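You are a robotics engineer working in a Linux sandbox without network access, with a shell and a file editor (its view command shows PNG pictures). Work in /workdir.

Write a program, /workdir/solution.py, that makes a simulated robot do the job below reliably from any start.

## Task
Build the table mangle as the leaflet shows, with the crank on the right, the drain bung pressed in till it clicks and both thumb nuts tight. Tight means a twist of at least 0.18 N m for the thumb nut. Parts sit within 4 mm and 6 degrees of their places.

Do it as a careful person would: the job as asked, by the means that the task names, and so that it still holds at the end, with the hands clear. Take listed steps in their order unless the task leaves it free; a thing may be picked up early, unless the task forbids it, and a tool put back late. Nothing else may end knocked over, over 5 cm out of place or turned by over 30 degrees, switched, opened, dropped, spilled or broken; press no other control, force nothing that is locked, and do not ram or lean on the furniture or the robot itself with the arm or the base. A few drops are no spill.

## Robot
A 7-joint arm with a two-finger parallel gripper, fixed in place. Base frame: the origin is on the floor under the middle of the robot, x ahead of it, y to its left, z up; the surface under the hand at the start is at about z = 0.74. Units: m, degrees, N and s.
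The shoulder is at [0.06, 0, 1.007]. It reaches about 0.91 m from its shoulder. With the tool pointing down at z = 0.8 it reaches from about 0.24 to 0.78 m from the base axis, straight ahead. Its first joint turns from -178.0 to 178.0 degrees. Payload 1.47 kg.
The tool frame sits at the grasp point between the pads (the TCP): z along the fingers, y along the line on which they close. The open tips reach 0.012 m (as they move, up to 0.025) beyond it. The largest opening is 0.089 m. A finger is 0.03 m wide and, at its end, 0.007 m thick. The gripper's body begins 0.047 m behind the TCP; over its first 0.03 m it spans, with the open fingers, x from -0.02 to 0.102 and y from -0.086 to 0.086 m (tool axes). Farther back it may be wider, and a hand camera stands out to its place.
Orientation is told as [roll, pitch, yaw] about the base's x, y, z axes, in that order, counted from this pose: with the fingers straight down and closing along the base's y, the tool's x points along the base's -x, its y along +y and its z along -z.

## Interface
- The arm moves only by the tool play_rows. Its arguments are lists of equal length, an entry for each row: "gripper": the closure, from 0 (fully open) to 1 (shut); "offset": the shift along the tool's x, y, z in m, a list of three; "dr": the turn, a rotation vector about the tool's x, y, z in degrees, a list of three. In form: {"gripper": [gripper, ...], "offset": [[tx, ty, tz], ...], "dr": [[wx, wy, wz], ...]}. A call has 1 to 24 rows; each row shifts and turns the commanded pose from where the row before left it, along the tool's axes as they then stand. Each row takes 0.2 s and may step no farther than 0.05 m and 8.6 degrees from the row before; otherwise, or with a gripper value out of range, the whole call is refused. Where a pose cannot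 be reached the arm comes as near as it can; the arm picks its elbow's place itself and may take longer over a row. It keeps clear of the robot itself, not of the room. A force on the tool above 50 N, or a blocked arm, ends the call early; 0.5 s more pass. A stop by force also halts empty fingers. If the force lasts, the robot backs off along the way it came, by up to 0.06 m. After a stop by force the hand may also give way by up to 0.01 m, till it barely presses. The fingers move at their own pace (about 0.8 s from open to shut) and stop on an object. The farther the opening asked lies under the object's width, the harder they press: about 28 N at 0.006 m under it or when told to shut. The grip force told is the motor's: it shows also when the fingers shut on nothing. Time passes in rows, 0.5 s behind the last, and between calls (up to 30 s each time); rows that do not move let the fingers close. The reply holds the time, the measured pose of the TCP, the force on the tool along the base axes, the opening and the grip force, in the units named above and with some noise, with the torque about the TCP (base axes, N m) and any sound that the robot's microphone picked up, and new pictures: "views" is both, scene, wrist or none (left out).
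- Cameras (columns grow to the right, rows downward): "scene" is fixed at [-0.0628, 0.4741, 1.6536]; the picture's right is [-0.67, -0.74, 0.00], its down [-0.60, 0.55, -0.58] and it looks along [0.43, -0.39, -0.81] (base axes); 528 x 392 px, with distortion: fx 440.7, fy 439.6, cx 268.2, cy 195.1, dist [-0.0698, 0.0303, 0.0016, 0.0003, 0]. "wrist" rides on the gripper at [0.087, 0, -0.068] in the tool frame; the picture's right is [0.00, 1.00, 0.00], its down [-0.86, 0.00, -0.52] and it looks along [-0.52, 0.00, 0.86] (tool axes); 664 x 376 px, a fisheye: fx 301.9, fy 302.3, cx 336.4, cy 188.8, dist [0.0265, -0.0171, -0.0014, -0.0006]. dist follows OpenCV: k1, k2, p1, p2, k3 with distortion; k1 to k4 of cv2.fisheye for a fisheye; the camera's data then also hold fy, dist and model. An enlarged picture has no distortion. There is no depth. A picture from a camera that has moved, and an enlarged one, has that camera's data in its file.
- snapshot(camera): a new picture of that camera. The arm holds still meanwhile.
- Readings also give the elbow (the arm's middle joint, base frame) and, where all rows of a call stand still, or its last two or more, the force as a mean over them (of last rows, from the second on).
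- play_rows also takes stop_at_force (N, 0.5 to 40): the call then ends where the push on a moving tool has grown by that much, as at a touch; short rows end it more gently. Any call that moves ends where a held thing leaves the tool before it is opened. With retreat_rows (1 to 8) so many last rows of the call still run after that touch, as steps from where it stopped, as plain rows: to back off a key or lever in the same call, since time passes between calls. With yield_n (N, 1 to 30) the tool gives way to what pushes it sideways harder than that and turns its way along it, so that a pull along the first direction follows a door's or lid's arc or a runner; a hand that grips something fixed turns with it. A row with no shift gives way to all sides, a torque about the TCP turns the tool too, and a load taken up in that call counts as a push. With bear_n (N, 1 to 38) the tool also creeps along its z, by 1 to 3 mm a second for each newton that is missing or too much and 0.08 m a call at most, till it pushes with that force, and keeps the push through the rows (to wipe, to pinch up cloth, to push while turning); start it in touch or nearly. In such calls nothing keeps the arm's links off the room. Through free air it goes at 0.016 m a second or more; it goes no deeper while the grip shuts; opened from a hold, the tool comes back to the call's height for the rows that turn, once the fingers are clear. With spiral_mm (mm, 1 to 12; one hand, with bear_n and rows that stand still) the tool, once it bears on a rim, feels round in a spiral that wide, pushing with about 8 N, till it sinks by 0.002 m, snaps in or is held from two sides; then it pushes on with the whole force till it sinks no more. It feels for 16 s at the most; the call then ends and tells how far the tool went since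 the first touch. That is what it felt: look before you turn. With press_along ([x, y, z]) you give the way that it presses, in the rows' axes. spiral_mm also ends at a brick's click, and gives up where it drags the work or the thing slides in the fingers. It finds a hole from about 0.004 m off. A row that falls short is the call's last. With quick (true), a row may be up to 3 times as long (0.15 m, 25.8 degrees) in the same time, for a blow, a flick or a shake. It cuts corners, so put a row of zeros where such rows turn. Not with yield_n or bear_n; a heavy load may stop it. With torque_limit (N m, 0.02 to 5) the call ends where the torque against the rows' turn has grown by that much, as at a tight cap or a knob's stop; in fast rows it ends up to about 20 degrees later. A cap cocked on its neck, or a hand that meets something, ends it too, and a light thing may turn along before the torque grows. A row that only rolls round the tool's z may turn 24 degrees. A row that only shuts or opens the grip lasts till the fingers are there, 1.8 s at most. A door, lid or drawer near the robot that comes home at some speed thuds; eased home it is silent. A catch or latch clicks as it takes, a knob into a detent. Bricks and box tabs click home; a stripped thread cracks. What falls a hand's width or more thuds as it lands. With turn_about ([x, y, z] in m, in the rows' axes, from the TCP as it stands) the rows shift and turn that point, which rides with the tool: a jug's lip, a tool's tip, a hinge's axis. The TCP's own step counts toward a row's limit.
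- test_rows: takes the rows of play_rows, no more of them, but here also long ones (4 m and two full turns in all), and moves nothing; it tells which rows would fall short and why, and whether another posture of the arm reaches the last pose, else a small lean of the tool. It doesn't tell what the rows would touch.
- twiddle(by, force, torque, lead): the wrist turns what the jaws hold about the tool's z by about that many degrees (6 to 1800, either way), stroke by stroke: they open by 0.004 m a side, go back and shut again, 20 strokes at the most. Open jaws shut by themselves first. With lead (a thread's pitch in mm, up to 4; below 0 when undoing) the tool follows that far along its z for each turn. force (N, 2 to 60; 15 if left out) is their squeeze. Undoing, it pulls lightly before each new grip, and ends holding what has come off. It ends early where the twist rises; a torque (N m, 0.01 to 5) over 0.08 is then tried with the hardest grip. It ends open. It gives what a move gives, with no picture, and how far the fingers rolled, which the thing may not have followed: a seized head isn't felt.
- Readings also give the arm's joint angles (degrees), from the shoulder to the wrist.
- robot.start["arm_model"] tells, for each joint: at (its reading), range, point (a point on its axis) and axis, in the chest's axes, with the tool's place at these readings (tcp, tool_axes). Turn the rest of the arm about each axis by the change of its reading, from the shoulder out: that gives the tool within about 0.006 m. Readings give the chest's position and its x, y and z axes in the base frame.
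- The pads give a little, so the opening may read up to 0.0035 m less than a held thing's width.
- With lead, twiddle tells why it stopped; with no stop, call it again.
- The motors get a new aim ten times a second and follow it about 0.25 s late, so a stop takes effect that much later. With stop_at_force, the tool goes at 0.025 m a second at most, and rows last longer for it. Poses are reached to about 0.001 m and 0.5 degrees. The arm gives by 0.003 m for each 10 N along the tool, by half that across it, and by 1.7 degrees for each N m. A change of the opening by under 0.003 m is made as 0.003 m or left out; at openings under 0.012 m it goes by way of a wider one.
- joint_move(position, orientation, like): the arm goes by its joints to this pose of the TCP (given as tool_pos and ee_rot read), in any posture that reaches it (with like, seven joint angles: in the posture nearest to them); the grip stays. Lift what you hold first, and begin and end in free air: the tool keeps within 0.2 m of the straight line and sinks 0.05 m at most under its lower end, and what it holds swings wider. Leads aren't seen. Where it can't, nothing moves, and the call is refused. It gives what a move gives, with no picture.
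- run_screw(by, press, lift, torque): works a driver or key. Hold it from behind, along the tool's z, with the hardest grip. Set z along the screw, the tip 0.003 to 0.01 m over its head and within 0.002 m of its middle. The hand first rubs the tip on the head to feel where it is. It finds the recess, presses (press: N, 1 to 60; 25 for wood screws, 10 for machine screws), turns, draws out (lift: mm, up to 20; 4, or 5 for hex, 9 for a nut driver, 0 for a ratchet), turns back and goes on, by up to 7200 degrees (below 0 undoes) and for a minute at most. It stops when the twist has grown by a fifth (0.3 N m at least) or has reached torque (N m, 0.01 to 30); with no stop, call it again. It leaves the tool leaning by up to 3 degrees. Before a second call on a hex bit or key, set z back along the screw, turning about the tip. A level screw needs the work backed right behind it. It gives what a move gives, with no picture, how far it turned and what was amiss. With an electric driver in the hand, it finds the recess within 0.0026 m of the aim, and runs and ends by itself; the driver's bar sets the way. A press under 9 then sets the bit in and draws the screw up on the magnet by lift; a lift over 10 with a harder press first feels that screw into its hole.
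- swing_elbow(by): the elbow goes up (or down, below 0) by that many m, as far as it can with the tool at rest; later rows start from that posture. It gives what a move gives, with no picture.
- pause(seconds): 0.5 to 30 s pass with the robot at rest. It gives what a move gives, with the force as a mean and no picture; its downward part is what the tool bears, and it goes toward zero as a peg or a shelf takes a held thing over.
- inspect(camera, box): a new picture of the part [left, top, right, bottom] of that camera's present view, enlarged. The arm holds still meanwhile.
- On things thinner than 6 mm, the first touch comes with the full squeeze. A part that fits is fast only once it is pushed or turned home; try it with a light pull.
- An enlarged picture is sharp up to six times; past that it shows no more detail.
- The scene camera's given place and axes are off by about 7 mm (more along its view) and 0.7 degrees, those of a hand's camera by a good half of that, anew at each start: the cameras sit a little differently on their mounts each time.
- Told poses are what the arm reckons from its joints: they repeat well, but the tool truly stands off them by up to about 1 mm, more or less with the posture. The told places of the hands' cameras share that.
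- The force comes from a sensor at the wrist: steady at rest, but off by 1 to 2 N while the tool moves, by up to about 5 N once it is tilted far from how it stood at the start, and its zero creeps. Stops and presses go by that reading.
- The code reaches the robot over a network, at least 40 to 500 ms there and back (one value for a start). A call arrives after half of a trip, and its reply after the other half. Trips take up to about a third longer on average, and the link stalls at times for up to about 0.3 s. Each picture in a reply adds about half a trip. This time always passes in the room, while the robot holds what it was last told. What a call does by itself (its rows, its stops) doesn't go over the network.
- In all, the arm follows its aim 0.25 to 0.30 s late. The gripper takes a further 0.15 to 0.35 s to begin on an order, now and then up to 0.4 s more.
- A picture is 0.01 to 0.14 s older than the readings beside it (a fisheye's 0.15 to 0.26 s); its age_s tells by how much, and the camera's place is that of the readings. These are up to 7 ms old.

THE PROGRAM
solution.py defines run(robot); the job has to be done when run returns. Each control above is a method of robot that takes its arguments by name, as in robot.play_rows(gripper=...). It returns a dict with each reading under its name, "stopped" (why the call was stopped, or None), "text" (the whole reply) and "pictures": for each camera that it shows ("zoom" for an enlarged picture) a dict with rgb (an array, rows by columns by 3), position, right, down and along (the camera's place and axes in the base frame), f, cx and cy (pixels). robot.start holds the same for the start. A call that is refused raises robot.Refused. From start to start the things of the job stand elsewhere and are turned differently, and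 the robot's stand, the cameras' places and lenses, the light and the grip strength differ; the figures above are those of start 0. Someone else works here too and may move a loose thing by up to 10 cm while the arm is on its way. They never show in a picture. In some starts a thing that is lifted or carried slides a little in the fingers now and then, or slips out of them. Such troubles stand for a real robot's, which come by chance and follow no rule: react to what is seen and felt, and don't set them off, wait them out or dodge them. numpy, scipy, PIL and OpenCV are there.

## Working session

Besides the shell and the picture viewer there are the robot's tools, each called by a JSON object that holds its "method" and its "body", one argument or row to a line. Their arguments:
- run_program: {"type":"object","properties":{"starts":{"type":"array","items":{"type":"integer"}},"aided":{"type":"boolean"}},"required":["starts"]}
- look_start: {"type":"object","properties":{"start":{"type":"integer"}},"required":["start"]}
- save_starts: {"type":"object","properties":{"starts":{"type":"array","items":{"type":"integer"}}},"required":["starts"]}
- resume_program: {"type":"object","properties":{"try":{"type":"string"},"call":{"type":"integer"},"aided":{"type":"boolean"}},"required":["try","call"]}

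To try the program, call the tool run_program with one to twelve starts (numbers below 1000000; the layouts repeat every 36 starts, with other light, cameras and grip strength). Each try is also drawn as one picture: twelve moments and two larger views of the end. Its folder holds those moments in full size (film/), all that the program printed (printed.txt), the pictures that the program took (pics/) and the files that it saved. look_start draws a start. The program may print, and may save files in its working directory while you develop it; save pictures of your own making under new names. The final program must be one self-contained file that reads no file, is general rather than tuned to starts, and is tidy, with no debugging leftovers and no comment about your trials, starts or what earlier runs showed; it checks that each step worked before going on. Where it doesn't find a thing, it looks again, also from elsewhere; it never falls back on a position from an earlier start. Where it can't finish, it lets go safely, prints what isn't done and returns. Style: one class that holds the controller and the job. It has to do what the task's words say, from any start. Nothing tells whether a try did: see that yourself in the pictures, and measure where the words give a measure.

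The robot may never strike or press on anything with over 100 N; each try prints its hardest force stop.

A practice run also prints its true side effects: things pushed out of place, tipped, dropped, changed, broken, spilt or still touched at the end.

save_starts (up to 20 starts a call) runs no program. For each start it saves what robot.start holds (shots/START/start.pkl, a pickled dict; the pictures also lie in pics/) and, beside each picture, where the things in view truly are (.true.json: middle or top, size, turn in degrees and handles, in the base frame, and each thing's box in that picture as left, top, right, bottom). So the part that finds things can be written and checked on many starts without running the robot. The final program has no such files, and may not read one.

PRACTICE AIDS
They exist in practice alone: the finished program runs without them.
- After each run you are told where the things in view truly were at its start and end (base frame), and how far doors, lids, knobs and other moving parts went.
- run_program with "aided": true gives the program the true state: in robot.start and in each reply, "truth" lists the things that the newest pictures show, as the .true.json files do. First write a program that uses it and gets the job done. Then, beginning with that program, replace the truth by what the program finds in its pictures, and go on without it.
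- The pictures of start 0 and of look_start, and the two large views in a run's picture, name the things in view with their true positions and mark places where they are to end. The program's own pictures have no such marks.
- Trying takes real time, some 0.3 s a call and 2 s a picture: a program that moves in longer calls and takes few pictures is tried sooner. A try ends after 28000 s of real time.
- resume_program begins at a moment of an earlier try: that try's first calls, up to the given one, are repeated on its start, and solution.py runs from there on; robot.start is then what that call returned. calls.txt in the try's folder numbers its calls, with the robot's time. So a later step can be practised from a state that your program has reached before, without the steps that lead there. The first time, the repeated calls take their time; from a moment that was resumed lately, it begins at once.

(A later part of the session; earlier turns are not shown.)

```bash
cd /workdir; python3 - <<'E'
import json
for s in (4,11,12,16,17,26):
    print(s)
    th={}
    for c in ('scene','wrist'):
        for t in json.load(open(f'shots/{s}/pics/000_{c}.true.json'))['things']:
            th[(t['name'],tuple(t.get('centre',[])))]=t
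    for t in th.values(): print('  ',{k:v for k,v in t.items() if k!='box'})
names=set()
for s in range(36):
    for c in ('scene','wrist'):
        for t in json.load(open(f'shots/{s}/pics/000_{c}.true.json'))['things']:
            if 'size' not in t: print(s,t)
            names.add(t['name'])
print(names)
E
python3 - <<'E'
import cv2,numpy as np
for k in range(3):
    ims=[cv2.imread(f'/workdir/shots/{s}/pics/000_scene.png') for s in range(k*12,k*12+12)]
    cv2.imwrite(f'/tmp/m{k}.png',np.vstack([np.hstack(ims[i*4:i*4+4]) for i in range(3)]))
E
```

```text
4
   {'name': 'drip pan', 'centre': [0.526, -0.055, 0.759], 'size': [0.176, 0.086, 0.02], 'yaw': 47.0, 'tilt': 0, 'foot_top_z': [0.749, 0.769]}
   {'name': 'crank roller', 'centre': [0.14, -0.453, 0.771], 'size': [0.074, 0.044, 0.287], 'yaw': -45.0, 'tilt': 90, 'foot_top_z': [0.737, 0.804]}
   {'name': 'plain roller', 'centre': [0.601, -0.177, 0.776], 'size': [0.044, 0.044, 0.228], 'yaw': -45.0, 'tilt': 90, 'foot_top_z': [0.754, 0.798]}
   {'name': 'bronze bearing', 'centre': [0.285, -0.48, 0.762], 'size': [0.025, 0.031, 0.026], 'yaw': -2.0, 'tilt': 0, 'foot_top_z': [0.749, 0.775]}
   {'name': 'pressure block', 'centre': [0.151, -0.547, 0.765], 'size': [0.025, 0.031, 0.033], 'yaw': -33.0, 'tilt': 0, 'foot_top_z': [0.749, 0.782]}
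   {'name': 'pressure spring', 'centre': [0.355, -0.539, 0.76], 'size': [0.016, 0.016, 0.022], 'yaw': 76.0, 'tilt': 0, 'foot_top_z': [0.749, 0.771]}
   {'name': 'bronze bearing', 'centre': [0.274, -0.574, 0.762], 'size': [0.025, 0.031, 0.026], 'yaw': 44.0, 'tilt': 0, 'foot_top_z': [0.749, 0.775]}
   {'name': 'pressure block', 'centre': [0.115, -0.582, 0.765], 'size': [0.025, 0.031, 0.033], 'yaw': 131.0, 'tilt': 0, 'foot_top_z': [0.749, 0.782]}
   {'name': 'pressure spring', 'centre': [0.305, -0.598, 0.76], 'size': [0.016, 0.016, 0.022], 'yaw': 110.0, 'tilt': 0, 'foot_top_z': [0.749, 0.771]}
   {'name': 'top bar', 'centre': [0.661, -0.23, 0.763], 'size': [0.24, 0.056, 0.012], 'yaw': -135.0, 'tilt': 0, 'foot_top_z': [0.757, 0.769]}
   {'name': 'splash guard', 'centre': [0.301, -0.64, 0.779], 'size': [0.17, 0.005, 0.06], 'yaw': -135.0, 'tilt': 0, 'foot_top_z': [0.749, 0.809]}
   {'name': 'thumb nut', 'centre': [0.203, -0.583, 0.757], 'size': [0.03, 0.03, 0.016], 'yaw': -171.0, 'tilt': 0, 'foot_top_z': [0.749, 0.765]}
   {'name': 'thumb nut', 'centre': [0.187, -0.654, 0.757], 'size': [0.03, 0.03, 0.016], 'yaw': -135.0, 'tilt': 0, 'foot_top_z': [0.749, 0.765]}
   {'name': 'drain bung', 'centre': [0.396, -0.143, 0.757], 'size': [0.017, 0.017, 0.026], 'yaw': 98.0, 'tilt': 90, 'foot_top_z': [0.747, 0.767]}
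11
   {'name': 'drip pan', 'centre': [0.46, -0.148, 0.759], 'size': [0.176, 0.086, 0.02], 'yaw': -135.0, 'tilt': 0, 'foot_top_z': [0.749, 0.769]}
   {'name': 'crank roller', 'centre': [0.069, -0.524, 0.771], 'size': [0.074, 0.044, 0.287], 'yaw': -45.0, 'tilt': 90, 'foot_top_z': [0.737, 0.804]}
   {'name': 'plain roller', 'centre': [0.53, -0.247, 0.776], 'size': [0.044, 0.044, 0.228], 'yaw': -52.0, 'tilt': 90, 'foot_top_z': [0.754, 0.798]}
   {'name': 'bronze bearing', 'centre': [0.194, -0.548, 0.762], 'size': [0.025, 0.031, 0.026], 'yaw': -135.0, 'tilt': 0, 'foot_top_z': [0.749, 0.775]}
   {'name': 'pressure block', 'centre': [0.112, -0.655, 0.765], 'size': [0.025, 0.031, 0.033], 'yaw': 61.0, 'tilt': 0, 'foot_top_z': [0.749, 0.782]}
   {'name': 'pressure spring', 'centre': [0.244, -0.598, 0.76], 'size': [0.016, 0.016, 0.022], 'yaw': -135.0, 'tilt': 0, 'foot_top_z': [0.749, 0.771]}
   {'name': 'bronze bearing', 'centre': [0.132, -0.597, 0.762], 'size': [0.025, 0.031, 0.026], 'yaw': -72.0, 'tilt': 0, 'foot_top_z': [0.749, 0.775]}
   {'name': 'pressure block', 'centre': [0.056, -0.667, 0.765], 'size': [0.025, 0.031, 0.033], 'yaw': 147.0, 'tilt': 0, 'foot_top_z': [0.749, 0.782]}
   {'name': 'pressure spring', 'centre': [0.079, -0.699, 0.76], 'size': [0.016, 0.016, 0.022], 'yaw': -100.0, 'tilt': 0, 'foot_top_z': [0.749, 0.771]}
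   {'name': 'top bar', 'centre': [0.59, -0.301, 0.763], 'size': [0.24, 0.056, 0.012], 'yaw': -135.0, 'tilt': 0, 'foot_top_z': [0.757, 0.769]}
   {'name': 'splash guard', 'centre': [0.23, -0.711, 0.779], 'size': [0.17, 0.005, 0.06], 'yaw': -135.0, 'tilt': 0, 'foot_top_z': [0.749, 0.809]}
   {'name': 'thumb nut', 'centre': [0.181, -0.679, 0.757], 'size': [0.03, 0.03, 0.016], 'yaw': 153.0, 'tilt': 0, 'foot_top_z': [0.749, 0.765]}
   {'name': 'thumb nut', 'centre': [0.137, -0.75, 0.757], 'size': [0.03, 0.03, 0.016], 'yaw': 34.0, 'tilt': 0, 'foot_top_z': [0.749, 0.765]}
   {'name': 'drain bung', 'centre': [0.354, -0.219, 0.762], 'size': [0.017, 0.017, 0.026], 'yaw': -135.0, 'tilt': 0, 'foot_top_z': [0.749, 0.774]}
   {'name': 'orange t-shirt', 'centre': [0.705, -0.031, 0.777], 'corners': [[0.598, -0.068, 0.749], [0.822, -0.081, 0.753], [0.8, 0.014, 0.747], [0.584, -0.011, 0.749]], 'top_z': 0.856, 'own_corners': [[0.652, -0.091, 0.746], [0.697, -0.034, 0.746], [0.809, -0.066, 0.746], [0.612, -0.016, 0.746]], 'lies_open': 0.2, 'neck': [0.781, 0.012, 0.75]}
   {'name': 'dryer basket', 'centre': [0.709, -0.04, 0.785], 'size': [0.31, 0.24, 0.09], 'yaw': -45.0, 'tilt': 0, 'foot_top_z': [0.74, 0.83]}
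12
   {'name': 'drip pan', 'centre': [0.334, 0.332, 0.759], 'size': [0.176, 0.086, 0.02], 'yaw': 120.0, 'tilt': 0, 'foot_top_z': [0.749, 0.769]}
   {'name': 'crank roller', 'centre': [0.319, -0.222, 0.771], 'size': [0.074, 0.044, 0.287], 'yaw': 0.0, 'tilt': 90, 'foot_top_z': [0.737, 0.804]}
   {'name': 'plain roller', 'centre': [0.45, 0.3, 0.776], 'size': [0.044, 0.044, 0.228], 'yaw': 0.0, 'tilt': 90, 'foot_top_z': [0.754, 0.798]}
   {'name': 'bronze bearing', 'centre': [0.451, -0.141, 0.762], 'size': [0.025, 0.031, 0.026], 'yaw': 49.0, 'tilt': 0, 'foot_top_z': [0.749, 0.775]}
   {'name': 'pressure block', 'centre': [0.425, -0.27, 0.765], 'size': [0.025, 0.031, 0.033], 'yaw': -90.0, 'tilt': 0, 'foot_top_z': [0.749, 0.782]}
   {'name': 'pressure spring', 'centre': [0.499, -0.131, 0.76], 'size': [0.016, 0.016, 0.022], 'yaw': 164.0, 'tilt': 0, 'foot_top_z': [0.749, 0.771]}
   {'name': 'bronze bearing', 'centre': [0.463, -0.197, 0.762], 'size': [0.025, 0.031, 0.026], 'yaw': 54.0, 'tilt': 0, 'foot_top_z': [0.749, 0.775]}
   {'name': 'pressure block', 'centre': [0.425, -0.33, 0.765], 'size': [0.025, 0.031, 0.033], 'yaw': -90.0, 'tilt': 0, 'foot_top_z': [0.749, 0.782]}
   {'name': 'pressure spring', 'centre': [0.53, -0.216, 0.76], 'size': [0.016, 0.016, 0.022], 'yaw': 100.0, 'tilt': 0, 'foot_top_z': [0.749, 0.771]}
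   {'name': 'top bar', 'centre': [0.53, 0.305, 0.763], 'size': [0.24, 0.056, 0.012], 'yaw': -90.0, 'tilt': 0, 'foot_top_z': [0.757, 0.769]}
   {'name': 'splash guard', 'centre': [0.565, -0.24, 0.779], 'size': [0.17, 0.005, 0.06], 'yaw': -90.0, 'tilt': 0, 'foot_top_z': [0.749, 0.809]}
   {'name': 'thumb nut', 'centre': [0.495, -0.27, 0.757], 'size': [0.03, 0.03, 0.016], 'yaw': -90.0, 'tilt': 0, 'foot_top_z': [0.749, 0.765]}
   {'name': 'thumb nut', 'centre': [0.495, -0.33, 0.757], 'size': [0.03, 0.03, 0.016], 'yaw': -90.0, 'tilt': 0, 'foot_top_z': [0.749, 0.765]}
   {'name': 'drain bung', 'centre': [0.27, 0.174, 0.757], 'size': [0.017, 0.017, 0.026], 'yaw': 118.0, 'tilt': 90, 'foot_top_z': [0.747, 0.767]}
   {'name': 'orange t-shirt', 'centre': [0.421, 0.576, 0.777], 'corners': [[0.37, 0.475, 0.749], [0.538, 0.623, 0.753], [0.456, 0.676, 0.747], [0.321, 0.505, 0.749]], 'top_z': 0.856, 'own_corners': [[0.425, 0.497, 0.746], [0.417, 0.569, 0.746], [0.519, 0.625, 0.746], [0.344, 0.521, 0.746]], 'lies_open': 0.2, 'neck': [0.444, 0.66, 0.75]}
   {'name': 'dryer basket', 'centre': [0.43, 0.573, 0.785], 'size': [0.31, 0.24, 0.09], 'yaw': 0.0, 'tilt': 0, 'foot_top_z': [0.74, 0.83]}
16
   {'name': 'drip pan', 'centre': [0.28, 0.32, 0.759], 'size': [0.176, 0.086, 0.02], 'yaw': -90.0, 'tilt': 0, 'foot_top_z': [0.749, 0.769]}
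   {'name': 'crank roller', 'centre': [0.269, -0.222, 0.771], 'size': [0.074, 0.044, 0.287], 'yaw': 0.0, 'tilt': 90, 'foot_top_z': [0.737, 0.804]}
   {'name': 'plain roller', 'centre': [0.4, 0.3, 0.776], 'size': [0.044, 0.044, 0.228], 'yaw': 0.0, 'tilt': 90, 'foot_top_z': [0.754, 0.798]}
   {'name': 'bronze bearing', 'centre': [0.48, -0.133, 0.762], 'size': [0.025, 0.031, 0.026], 'yaw': -1.0, 'tilt': 0, 'foot_top_z': [0.749, 0.775]}
   {'name': 'pressure block', 'centre': [0.375, -0.27, 0.765], 'size': [0.025, 0.031, 0.033], 'yaw': -90.0, 'tilt': 0, 'foot_top_z': [0.749, 0.782]}
   {'name': 'pressure spring', 'centre': [0.377, -0.122, 0.76], 'size': [0.016, 0.016, 0.022], 'yaw': 50.0, 'tilt': 0, 'foot_top_z': [0.749, 0.771]}
   {'name': 'bronze bearing', 'centre': [0.375, -0.21, 0.762], 'size': [0.025, 0.031, 0.026], 'yaw': -90.0, 'tilt': 0, 'foot_top_z': [0.749, 0.775]}
   {'name': 'pressure block', 'centre': [0.375, -0.33, 0.765], 'size': [0.025, 0.031, 0.033], 'yaw': -90.0, 'tilt': 0, 'foot_top_z': [0.749, 0.782]}
   {'name': 'pressure spring', 'centre': [0.337, -0.29, 0.76], 'size': [0.016, 0.016, 0.022], 'yaw': 16.0, 'tilt': 0, 'foot_top_z': [0.749, 0.771]}
   {'name': 'top bar', 'centre': [0.48, 0.305, 0.763], 'size': [0.24, 0.056, 0.012], 'yaw': -90.0, 'tilt': 0, 'foot_top_z': [0.757, 0.769]}
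   {'name': 'splash guard', 'centre': [0.515, -0.24, 0.779], 'size': [0.17, 0.005, 0.06], 'yaw': -90.0, 'tilt': 0, 'foot_top_z': [0.749, 0.809]}
   {'name': 'thumb nut', 'centre': [0.445, -0.233, 0.757], 'size': [0.03, 0.03, 0.016], 'yaw': 88.0, 'tilt': 0, 'foot_top_z': [0.749, 0.765]}
   {'name': 'thumb nut', 'centre': [0.445, -0.33, 0.757], 'size': [0.03, 0.03, 0.016], 'yaw': -90.0, 'tilt': 0, 'foot_top_z': [0.749, 0.765]}
   {'name': 'drain bung', 'centre': [0.241, 0.051, 0.757], 'size': [0.017, 0.017, 0.026], 'yaw': 120.0, 'tilt': 90, 'foot_top_z': [0.747, 0.767]}
17
   {'name': 'drip pan', 'centre': [0.113, 0.424, 0.759], 'size': [0.176, 0.086, 0.02], 'yaw': -45.0, 'tilt': 0, 'foot_top_z': [0.749, 0.769]}
   {'name': 'crank roller', 'centre': [0.488, 0.034, 0.771], 'size': [0.074, 0.044, 0.287], 'yaw': 45.0, 'tilt': 90, 'foot_top_z': [0.737, 0.804]}
   {'name': 'plain roller', 'centre': [0.212, 0.495, 0.776], 'size': [0.044, 0.044, 0.228], 'yaw': 45.0, 'tilt': 90, 'foot_top_z': [0.754, 0.798]}
   {'name': 'bronze bearing', 'centre': [0.513, 0.159, 0.762], 'size': [0.025, 0.031, 0.026], 'yaw': -45.0, 'tilt': 0, 'foot_top_z': [0.749, 0.775]}
   {'name': 'pressure block', 'centre': [0.598, 0.074, 0.765], 'size': [0.025, 0.031, 0.033], 'yaw': -45.0, 'tilt': 0, 'foot_top_z': [0.749, 0.782]}
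   {'name': 'pressure spring', 'centre': [0.532, 0.205, 0.76], 'size': [0.016, 0.016, 0.022], 'yaw': 9.0, 'tilt': 0, 'foot_top_z': [0.749, 0.771]}
   {'name': 'bronze bearing', 'centre': [0.569, 0.151, 0.762], 'size': [0.025, 0.031, 0.026], 'yaw': 31.0, 'tilt': 0, 'foot_top_z': [0.749, 0.775]}
   {'name': 'pressure block', 'centre': [0.64, 0.032, 0.765], 'size': [0.025, 0.031, 0.033], 'yaw': -45.0, 'tilt': 0, 'foot_top_z': [0.749, 0.782]}
   {'name': 'pressure spring', 'centre': [0.605, 0.166, 0.76], 'size': [0.016, 0.016, 0.022], 'yaw': -45.0, 'tilt': 0, 'foot_top_z': [0.749, 0.771]}
   {'name': 'top bar', 'centre': [0.265, 0.555, 0.763], 'size': [0.24, 0.056, 0.012], 'yaw': -45.0, 'tilt': 0, 'foot_top_z': [0.757, 0.769]}
   {'name': 'splash guard', 'centre': [0.675, 0.194, 0.779], 'size': [0.17, 0.005, 0.06], 'yaw': -45.0, 'tilt': 0, 'foot_top_z': [0.749, 0.809]}
   {'name': 'thumb nut', 'centre': [0.641, 0.102, 0.757], 'size': [0.03, 0.03, 0.016], 'yaw': 125.0, 'tilt': 0, 'foot_top_z': [0.749, 0.765]}
   {'name': 'thumb nut', 'centre': [0.713, 0.106, 0.757], 'size': [0.03, 0.03, 0.016], 'yaw': 60.0, 'tilt': 0, 'foot_top_z': [0.749, 0.765]}
   {'name': 'drain bung', 'centre': [0.283, 0.216, 0.757], 'size': [0.017, 0.017, 0.026], 'yaw': 138.0, 'tilt': 90, 'foot_top_z': [0.747, 0.767]}
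   {'name': 'orange t-shirt', 'centre': [-0.004, 0.669, 0.777], 'corners': [[0.032, 0.562, 0.749], [0.046, 0.786, 0.753], [-0.049, 0.765, 0.747], [-0.024, 0.549, 0.749]], 'top_z': 0.856, 'own_corners': [[0.055, 0.617, 0.746], [-0.001, 0.662, 0.746], [0.031, 0.774, 0.746], [-0.019, 0.576, 0.746]], 'lies_open': 0.2, 'neck': [-0.047, 0.745, 0.75]}
   {'name': 'dryer basket', 'centre': [0.005, 0.674, 0.785], 'size': [0.31, 0.24, 0.09], 'yaw': 45.0, 'tilt': 0, 'foot_top_z': [0.74, 0.83]}
26
   {'name': 'drip pan', 'centre': [0.113, 0.566, 0.759], 'size': [0.176, 0.086, 0.02], 'yaw': -45.0, 'tilt': 0, 'foot_top_z': [0.749, 0.769]}
   {'name': 'crank roller', 'centre': [0.488, 0.175, 0.771], 'size': [0.074, 0.044, 0.287], 'yaw': 45.0, 'tilt': 90, 'foot_top_z': [0.737, 0.804]}
   {'name': 'plain roller', 'centre': [0.212, 0.636, 0.776], 'size': [0.044, 0.044, 0.228], 'yaw': 45.0, 'tilt': 90, 'foot_top_z': [0.754, 0.798]}
   {'name': 'bronze bearing', 'centre': [0.493, 0.311, 0.762], 'size': [0.025, 0.031, 0.026], 'yaw': -30.0, 'tilt': 0, 'foot_top_z': [0.749, 0.775]}
   {'name': 'pressure block', 'centre': [0.574, 0.198, 0.765], 'size': [0.025, 0.031, 0.033], 'yaw': 86.0, 'tilt': 0, 'foot_top_z': [0.749, 0.782]}
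   {'name': 'pressure spring', 'centre': [0.59, 0.423, 0.76], 'size': [0.016, 0.016, 0.022], 'yaw': -93.0, 'tilt': 0, 'foot_top_z': [0.749, 0.771]}
   {'name': 'bronze bearing', 'centre': [0.541, 0.26, 0.762], 'size': [0.025, 0.031, 0.026], 'yaw': 77.0, 'tilt': 0, 'foot_top_z': [0.749, 0.775]}
   {'name': 'pressure block', 'centre': [0.631, 0.154, 0.765], 'size': [0.025, 0.031, 0.033], 'yaw': -73.0, 'tilt': 0, 'foot_top_z': [0.749, 0.782]}
   {'name': 'pressure spring', 'centre': [0.578, 0.303, 0.76], 'size': [0.016, 0.016, 0.022], 'yaw': 166.0, 'tilt': 0, 'foot_top_z': [0.749, 0.771]}
   {'name': 'top bar', 'centre': [0.265, 0.697, 0.763], 'size': [0.24, 0.056, 0.012], 'yaw': -45.0, 'tilt': 0, 'foot_top_z': [0.757, 0.769]}
   {'name': 'splash guard', 'centre': [0.675, 0.336, 0.779], 'size': [0.17, 0.005, 0.06], 'yaw': -45.0, 'tilt': 0, 'foot_top_z': [0.749, 0.809]}
   {'name': 'thumb nut', 'centre': [0.647, 0.265, 0.757], 'size': [0.03, 0.03, 0.016], 'yaw': -45.0, 'tilt': 0, 'foot_top_z': [0.749, 0.765]}
   {'name': 'thumb nut', 'centre': [0.689, 0.223, 0.757], 'size': [0.03, 0.03, 0.016], 'yaw': -45.0, 'tilt': 0, 'foot_top_z': [0.749, 0.765]}
   {'name': 'drain bung', 'centre': [0.262, 0.356, 0.757], 'size': [0.017, 0.017, 0.026], 'yaw': -103.0, 'tilt': 90, 'foot_top_z': [0.747, 0.767]}
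11 {'name': 'orange t-shirt', 'centre': [0.705, -0.031, 0.777], 'corners': [[0.598, -0.068, 0.749], [0.822, -0.081, 0.753], [0.8, 0.014, 0.747], [0.584, -0.011, 0.749]], 'top_z': 0.856, 'own_corners': [[0.652, -0.091, 0.746], [0.697, -0.034, 0.746], [0.809, -0.066, 0.746], [0.612, -0.016, 0.746]], 'lies_open': 0.2, 'neck': [0.781, 0.012, 0.75], 'box': [157, 89, 210, 126]}
11 {'name': 'orange t-shirt', 'centre': [0.705, -0.031, 0.777], 'corners': [[0.598, -0.068, 0.749], [0.822, -0.081, 0.753], [0.8, 0.014, 0.747], [0.584, -0.011, 0.749]], 'top_z': 0.856, 'own_corners': [[0.652, -0.091, 0.746], [0.697, -0.034, 0.746], [0.809, -0.066, 0.746], [0.612, -0.016, 0.746]], 'lies_open': 0.2, 'neck': [0.781, 0.012, 0.75], 'box': [319, 174, 410, 282]}
12 {'name': 'orange t-shirt', 'centre': [0.421, 0.576, 0.777], 'corners': [[0.37, 0.475, 0.749], [0.538, 0.623, 0.753], [0.456, 0.676, 0.747], [0.321, 0.505, 0.749]], 'top_z': 0.856, 'own_corners': [[0.425, 0.497, 0.746], [0.417, 0.569, 0.746], [0.519, 0.625, 0.746], [0.344, 0.521, 0.746]], 'lies_open': 0.2, 'neck': [0.444, 0.66, 0.75], 'box': [188, 69, 239, 104]}
12 {'name': 'orange t-shirt', 'centre': [0.421, 0.576, 0.777], 'corners': [[0.37, 0.475, 0.749], [0.538, 0.623, 0.753], [0.456, 0.676, 0.747], [0.321, 0.505, 0.749]], 'top_z': 0.856, 'own_corners': [[0.425, 0.497, 0.746], [0.417, 0.569, 0.746], [0.519, 0.625, 0.746], [0.344, 0.521, 0.746]], 'lies_open': 0.2, 'neck': [0.444, 0.66, 0.75], 'box': [453, 8, 595, 171]}
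17 {'name': 'orange t-shirt', 'centre': [-0.004, 0.669, 0.777], 'corners': [[0.032, 0.562, 0.749], [0.046, 0.786, 0.753], [-0.049, 0.765, 0.747], [-0.024, 0.549, 0.749]], 'top_z': 0.856, 'own_corners': [[0.055, 0.617, 0.746], [-0.001, 0.662, 0.746], [0.031, 0.774, 0.746], [-0.019, 0.576, 0.746]], 'lies_open': 0.2, 'neck': [-0.047, 0.745, 0.75], 'box': [173, 82, 226, 120]}
17 {'name': 'orange t-shirt', 'centre': [-0.004, 0.669, 0.777], 'corners': [[0.032, 0.562, 0.749], [0.046, 0.786, 0.753], [-0.049, 0.765, 0.747], [-0.024, 0.549, 0.749]], 'top_z': 0.856, 'own_corners': [[0.055, 0.617, 0.746], [-0.001, 0.662, 0.746], [0.031, 0.774, 0.746], [-0.019, 0.576, 0.746]], 'lies_open': 0.2, 'neck': [-0.047, 0.745, 0.75], 'box': [396, -64, 579, 90]}
{'top bar', 'thumb nut', 'pressure spring', 'drip pan', 'mangle board', 'splash guard', 'pressure block', 'crank roller', 'orange t-shirt', 'dryer basket', 'mangle leaflet', 'drain bung', 'plain roller', 'mangle frame', 'bronze bearing'}
```

View /tmp/m0.png

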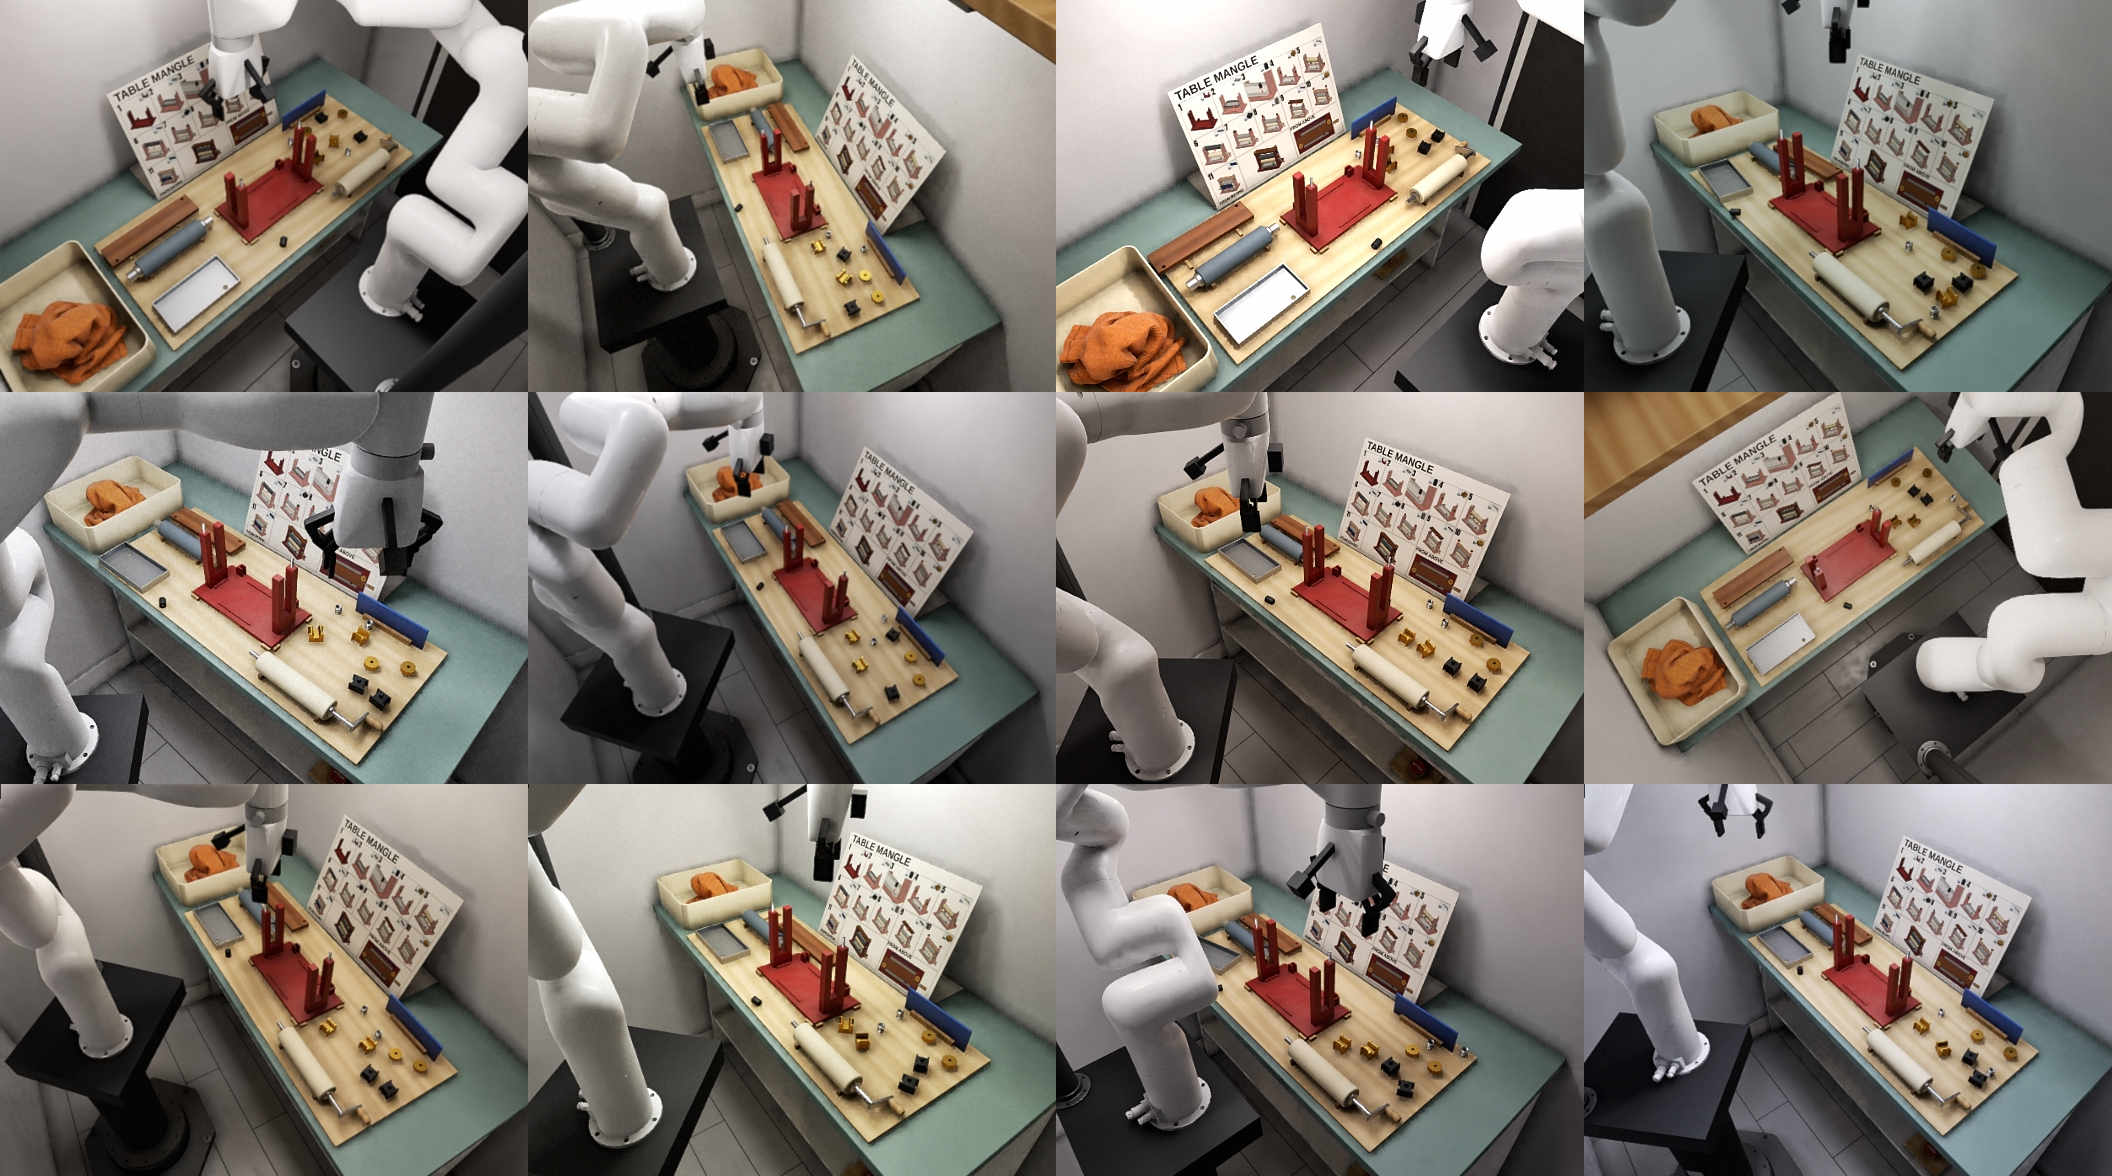

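```bash
mkdir -p /workdir/dev; cd /workdir; cat > dev/base.py <<'E'
import numpy as np, cv2, json
from scipy.spatial.transform import Rotation as Rot
R0=np.diag([-1.,1.,-1.])
def ori(roll=0,pitch=0,yaw=0): return Rot.from_euler('xyz',[roll,pitch,yaw],degrees=True).as_matrix()@R0
class Arm:
    def __init__(s,robot):
        s.r=robot; s.last=robot.start
        s.p=np.array(s.last['tool_pos'],float); s.R=ori(*s.last['ee_rot']); s.g=0.0
    def sync(s):
        s.p=np.array(s.last['tool_pos'],float); s.R=ori(*s.last['ee_rot'])
    def go(s,p=None,R=None,g=None,step=0.04,turn=8.0,settle=0,**kw):
        p=s.p if p is None else np.array(p,float); R=s.R if R is None else R
        if g is not None: s.g=g
        rv=Rot.from_matrix(s.R.T@R).as_rotvec(degrees=True)
        n=max(1,int(np.ceil(np.linalg.norm(p-s.p)/step)),int(np.ceil(np.linalg.norm(rv)/turn)))
        rows=[];Rc=s.R.copy();d=(p-s.p)/n
        for i in range(n):
            rows.append(((Rc.T@d).tolist(),(rv/n).tolist())); Rc=Rc@Rot.from_rotvec(rv/n,degrees=True).as_matrix()
        rows+=[([0,0,0],[0,0,0])]*settle
        views=kw.pop('views','none')
        for i in range(0,len(rows),24):
            ch=rows[i:i+24]
            s.last=s.r.play_rows(gripper=[s.g]*len(ch),offset=[c[0] for c in ch],dr=[c[1] for c in ch],views=views if i+24>=len(rows) else 'none',**kw)
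            if s.last['stopped']: print('STOP',s.last['stopped']); s.sync(); return s.last
        s.p=p;s.R=R
        return s.last
E
cat dev/base.py > solution.py; cat >> solution.py <<'E'
def run(robot):
    a=Arm(robot)
    print(robot.start.keys())
    r=a.go([0.45,0.03,1.08],ori(0,-30,0),settle=2,views='wrist'); print(r['text'])
    for y in (0.13,0.03,-0.07):
        r=a.go([0.52,y,1.02],ori(0,-30,0),settle=2,views='wrist'); print(r['text'])
        for box in ([222,20,442,145],[222,125,442,250],[222,230,442,355]):
            r=robot.inspect(camera='wrist',box=box)
    print(r['text'],{k:(v if k!='rgb' else v.shape) for k,v in r['pictures']['zoom'].items()})
E
```

```text
(no output)
```

{"method": "run_program", "body": {
  "starts": [0],
  "aided": true
}}

```text
start 0: the program ran to its end; ended at 8 s after 13 calls; force stops 0; side effects: none; picture: runs/004_start0/film.png
truly, at the start (base frame, m): drip pan middle [0.33, 0.32, 0.759], turned -90.0 degrees; crank roller middle [0.319, -0.222, 0.771], turned 0.0 degrees; plain roller middle [0.45, 0.3, 0.776], turned -7.0 degrees; bronze bearing middle [0.425, -0.15, 0.762], turned -90.0 degrees; pressure block middle [0.522, -0.268, 0.765], turned 176.0 degrees; pressure spring middle [0.516, -0.139, 0.76], turned 144.0 degrees; bronze bearing middle [0.435, -0.227, 0.762], turned 41.0 degrees; pressure block middle [0.397, -0.294, 0.765], turned 174.0 degrees; pressure spring middle [0.385, -0.229, 0.76], turned 107.0 degrees; top bar middle [0.53, 0.305, 0.763], turned -90.0 degrees; splash guard middle [0.565, -0.24, 0.779], turned -90.0 degrees; thumb nut middle [0.514, -0.201, 0.757], turned 12.0 degrees; thumb nut middle [0.495, -0.33, 0.757], turned -90.0 degrees; drain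 bung middle [0.3, 0.092, 0.757], turned 50.0 degrees; mangle leaflet middle [0.675, 0.03, 0.883], turned -90.0 degrees; mangle frame middle [0.414, 0.03, 0.846], turned -90.0 degrees
truly, at the end (base frame, m): drip pan middle [0.33, 0.32, 0.759], turned -90.0 degrees; crank roller middle [0.319, -0.222, 0.771], turned 0.0 degrees; plain roller middle [0.45, 0.3, 0.776], turned -7.0 degrees; bronze bearing middle [0.425, -0.15, 0.762], turned -90.0 degrees; pressure block middle [0.522, -0.268, 0.765], turned 176.0 degrees; pressure spring middle [0.516, -0.139, 0.76], turned 144.0 degrees; bronze bearing middle [0.435, -0.227, 0.762], turned 41.0 degrees; pressure block middle [0.397, -0.294, 0.765], turned 174.0 degrees; pressure spring middle [0.385, -0.229, 0.76], turned 107.0 degrees; top bar middle [0.53, 0.305, 0.763], turned -90.0 degrees; splash guard middle [0.565, -0.24, 0.779], turned -90.0 degrees; thumb nut middle [0.514, -0.201, 0.757], turned 12.0 degrees; thumb nut middle [0.495, -0.33, 0.757], turned -90.0 degrees; drain bung middle [0.3, 0.092, 0.757], turned 50.0 degrees; mangle leaflet middle [0.675, 0.03, 0.883], turned -90.0 degrees; mangle frame middle [0.414, 0.03, 0.846], turned -90.0 degrees
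dict_keys(['stopped', 'text', 'time', 'tool_pos', 'ee_rot', 'ft_force', 'torque', 'finger_gap', 'grip_force', 'joint angles', 'elbow', 'chest position', 'chest axes', 'truth', 'pictures', 'arm_model'])
time: 1.8
tool_pos: [0.4496, 0.0306, 1.0807]
ee_rot: [-0.1, -30.2, 0.1]
ft_force: [-0.6, 0.8, -0.8]
mean force: [-0.78, 0.75, -0.82]
torque: [-0.1, -0.12, -0.06]
finger_gap: 0.0888
grip_force: 0.2
joint angles: [64.3, -56.9, -38.7, 140.2, -52.4, 67.5, -135.2]
elbow: [-0.0071, -0.215, 1.2012]
joints allow a turn about the tool's z of: [360.0, -50.0]
chest position: [0.0001, -0.0, 1.0072]
chest axes: [[1.0, 0.0, 0.0], [0.0, 1.0, 0.0], [0.0, 0.0, 1.0]]
time: 3.8
tool_pos: [0.5203, 0.1301, 1.0203]
ee_rot: [-0.1, -30.1, 0.1]
ft_force: [-0.5, 1.1, -1.2]
mean force: [0.08, 1.39, -1.15]
torque: [-0.14, -0.14, -0.08]
finger_gap: 0.0888
grip_force: 0.1
joint angles: [79.8, -32.1, -53.3, 134.1, -53.7, 48.6, -124.3]
elbow: [0.0789, -0.135, 1.2719]
joints allow a turn about the tool's z of: [360.0, -60.0]
chest position: [0.0001, -0.0, 1.0072]
chest axes: [[1.0, 0.0, 0.0], [0.0, 1.0, 0.0], [0.0, 0.0, 1.0]]
time: 5.8
tool_pos: [0.5202, 0.0307, 1.0197]
ee_rot: [-0.1, -30.1, 0.1]
ft_force: [-0.6, 1.1, -0.9]
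mean force: [-0.65, 0.53, -0.85]
torque: [-0.14, -0.13, -0.08]
finger_gap: 0.0888
grip_force: 0.0
joint angles: [70.8, -44.2, -55.8, 137.6, -58.6, 51.4, -134.4]
elbow: [0.0411, -0.1871, 1.2382]
joints allow a turn about the tool's z of: [360.0, -50.0]
chest position: [0.0001, -0.0, 1.0072]
chest axes: [[1.0, 0.0, 0.0], [0.0, 1.0, 0.0], [0.0, 0.0, 1.0]]
time: 7.7
tool_pos: [0.5203, -0.0691, 1.0199]
ee_rot: [-0.1, -30.1, 0.1]
ft_force: [-0.4, 0.8, -1.0]
mean force: [-0.29, 0.48, -1.04]
torque: [-0.11, -0.12, -0.05]
finger_gap: 0.0888
grip_force: 0.1
joint angles: [63.9, -52.3, -60.7, 136.3, -60.5, 53.6, -147.4]
elbow: [0.0061, -0.2139, 1.2062]
joints allow a turn about the tool's z of: [360.0, -30.0]
chest position: [0.0001, -0.0, 1.0072]
chest axes: [[1.0, 0.0, 0.0], [0.0, 1.0, 0.0], [0.0, 0.0, 1.0]]
2.60 times; it has an f, cx and cy of its own {'position': array([ 0.4123, -0.0697,  1.0356]), 'right': array([-6.0e-04,  1.0e+00, -1.1e-03]), 'down': array([0.4803, 0.0013, 0.8771]), 'along': array([ 0.8771, -0.    , -0.4804]), 'f': 783.5, 'cx': 346.4, 'cy': 26.6, 'age_s': 0.174, 'rgb': (664, 664, 3)}
```

```bash
cd /workdir; ls runs/004_start0 runs/004_start0/*/; cat runs/004_start0/calls.txt
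```

```text
runs/004_start0:
calls.txt
film
film.png
pics
printed.txt
solution.py

runs/004_start0/film/:
00_0s.png
01_0s.png
02_0s.png
03_6s.png
04_6s.png
05_6s.png
06_6s.png
07_6s.png
08_6s.png
09_8s.png
10_8s.png
11_8s.png

runs/004_start0/pics/:
000_scene.json
000_scene.png
000_wrist.json
000_wrist.png
001_wrist.json
001_wrist.png
002_wrist.json
002_wrist.png
003_zoom.json
003_zoom.png
004_zoom.json
004_zoom.png
005_zoom.json
005_zoom.png
006_wrist.json
006_wrist.png
008_zoom.json
008_zoom.png
009_zoom.json
009_zoom.png
010_zoom.json
010_zoom.png
011_wrist.json
011_wrist.png
012_zoom.json
012_zoom.png
013_zoom.json
013_zoom.png
014_zoom.json
014_zoom.png
1 1.8 s play_rows
2 3.8 s play_rows
3 3.9 s inspect
4 4.1 s inspect
5 4.2 s inspect
6 5.8 s play_rows
7 5.9 s inspect
8 6.0 s inspect
9 6.1 s inspect
10 7.7 s play_rows
11 7.8 s inspect
12 7.8 s inspect
13 7.9 s inspect
```

View /workdir/runs/004_start0/film.png

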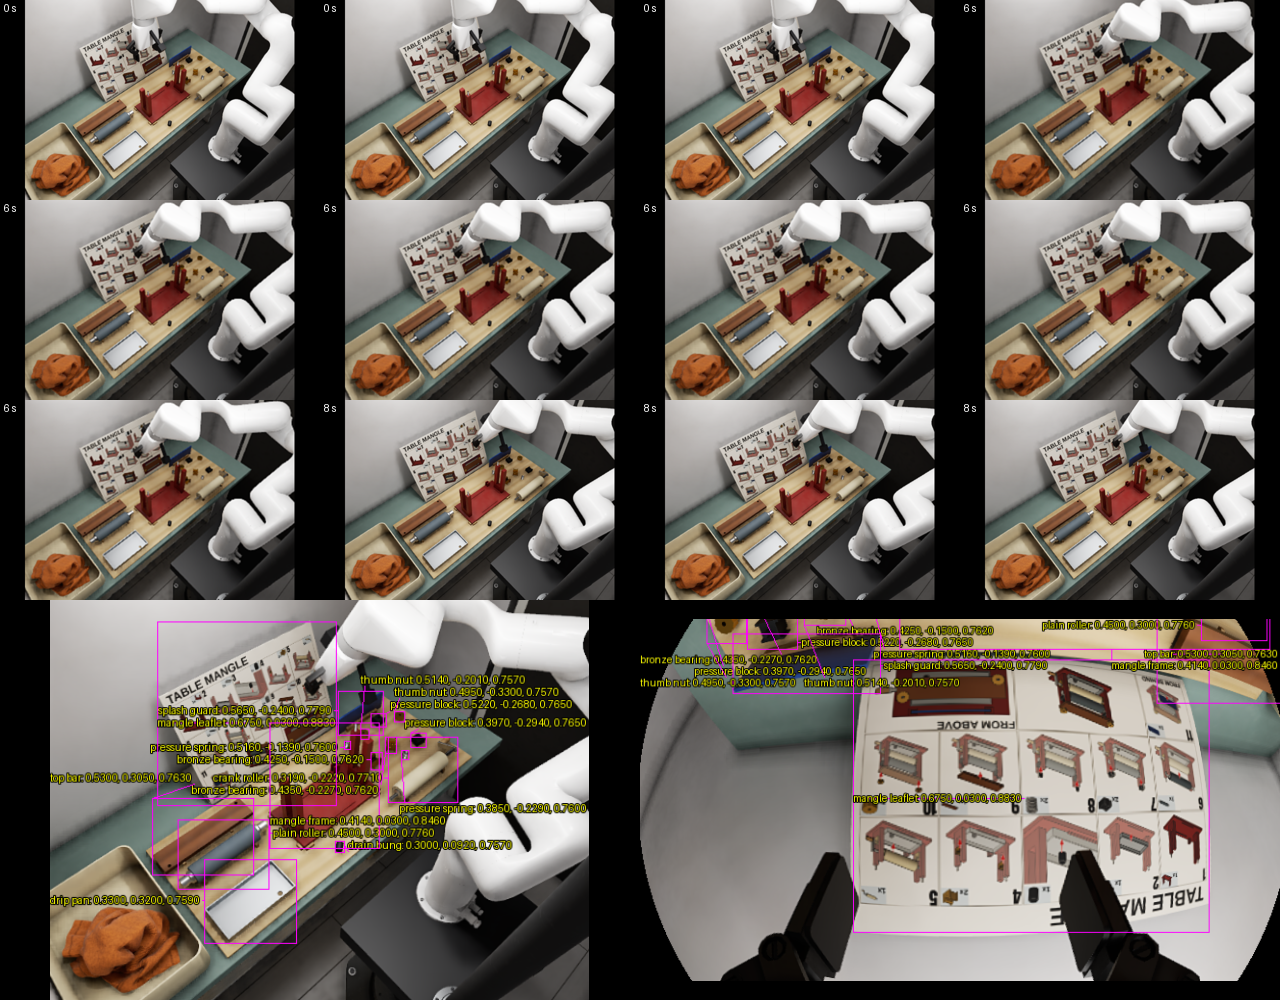

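```bash
cd /workdir/runs/004_start0/pics; python3 -c "
import cv2,numpy as np
L=lambda n:cv2.imread(n+'_zoom.png')[::-1,::-1]
print(L('003').shape,L('004').shape)
rows=[['005','010','014'],['004','009','013'],['003','008','012']]
cv2.imwrite('/tmp/leaf.png',np.vstack([np.hstack([L(n) for n in r]) for r in rows]))
"
```

```text
(664, 664, 3) (664, 664, 3)
```

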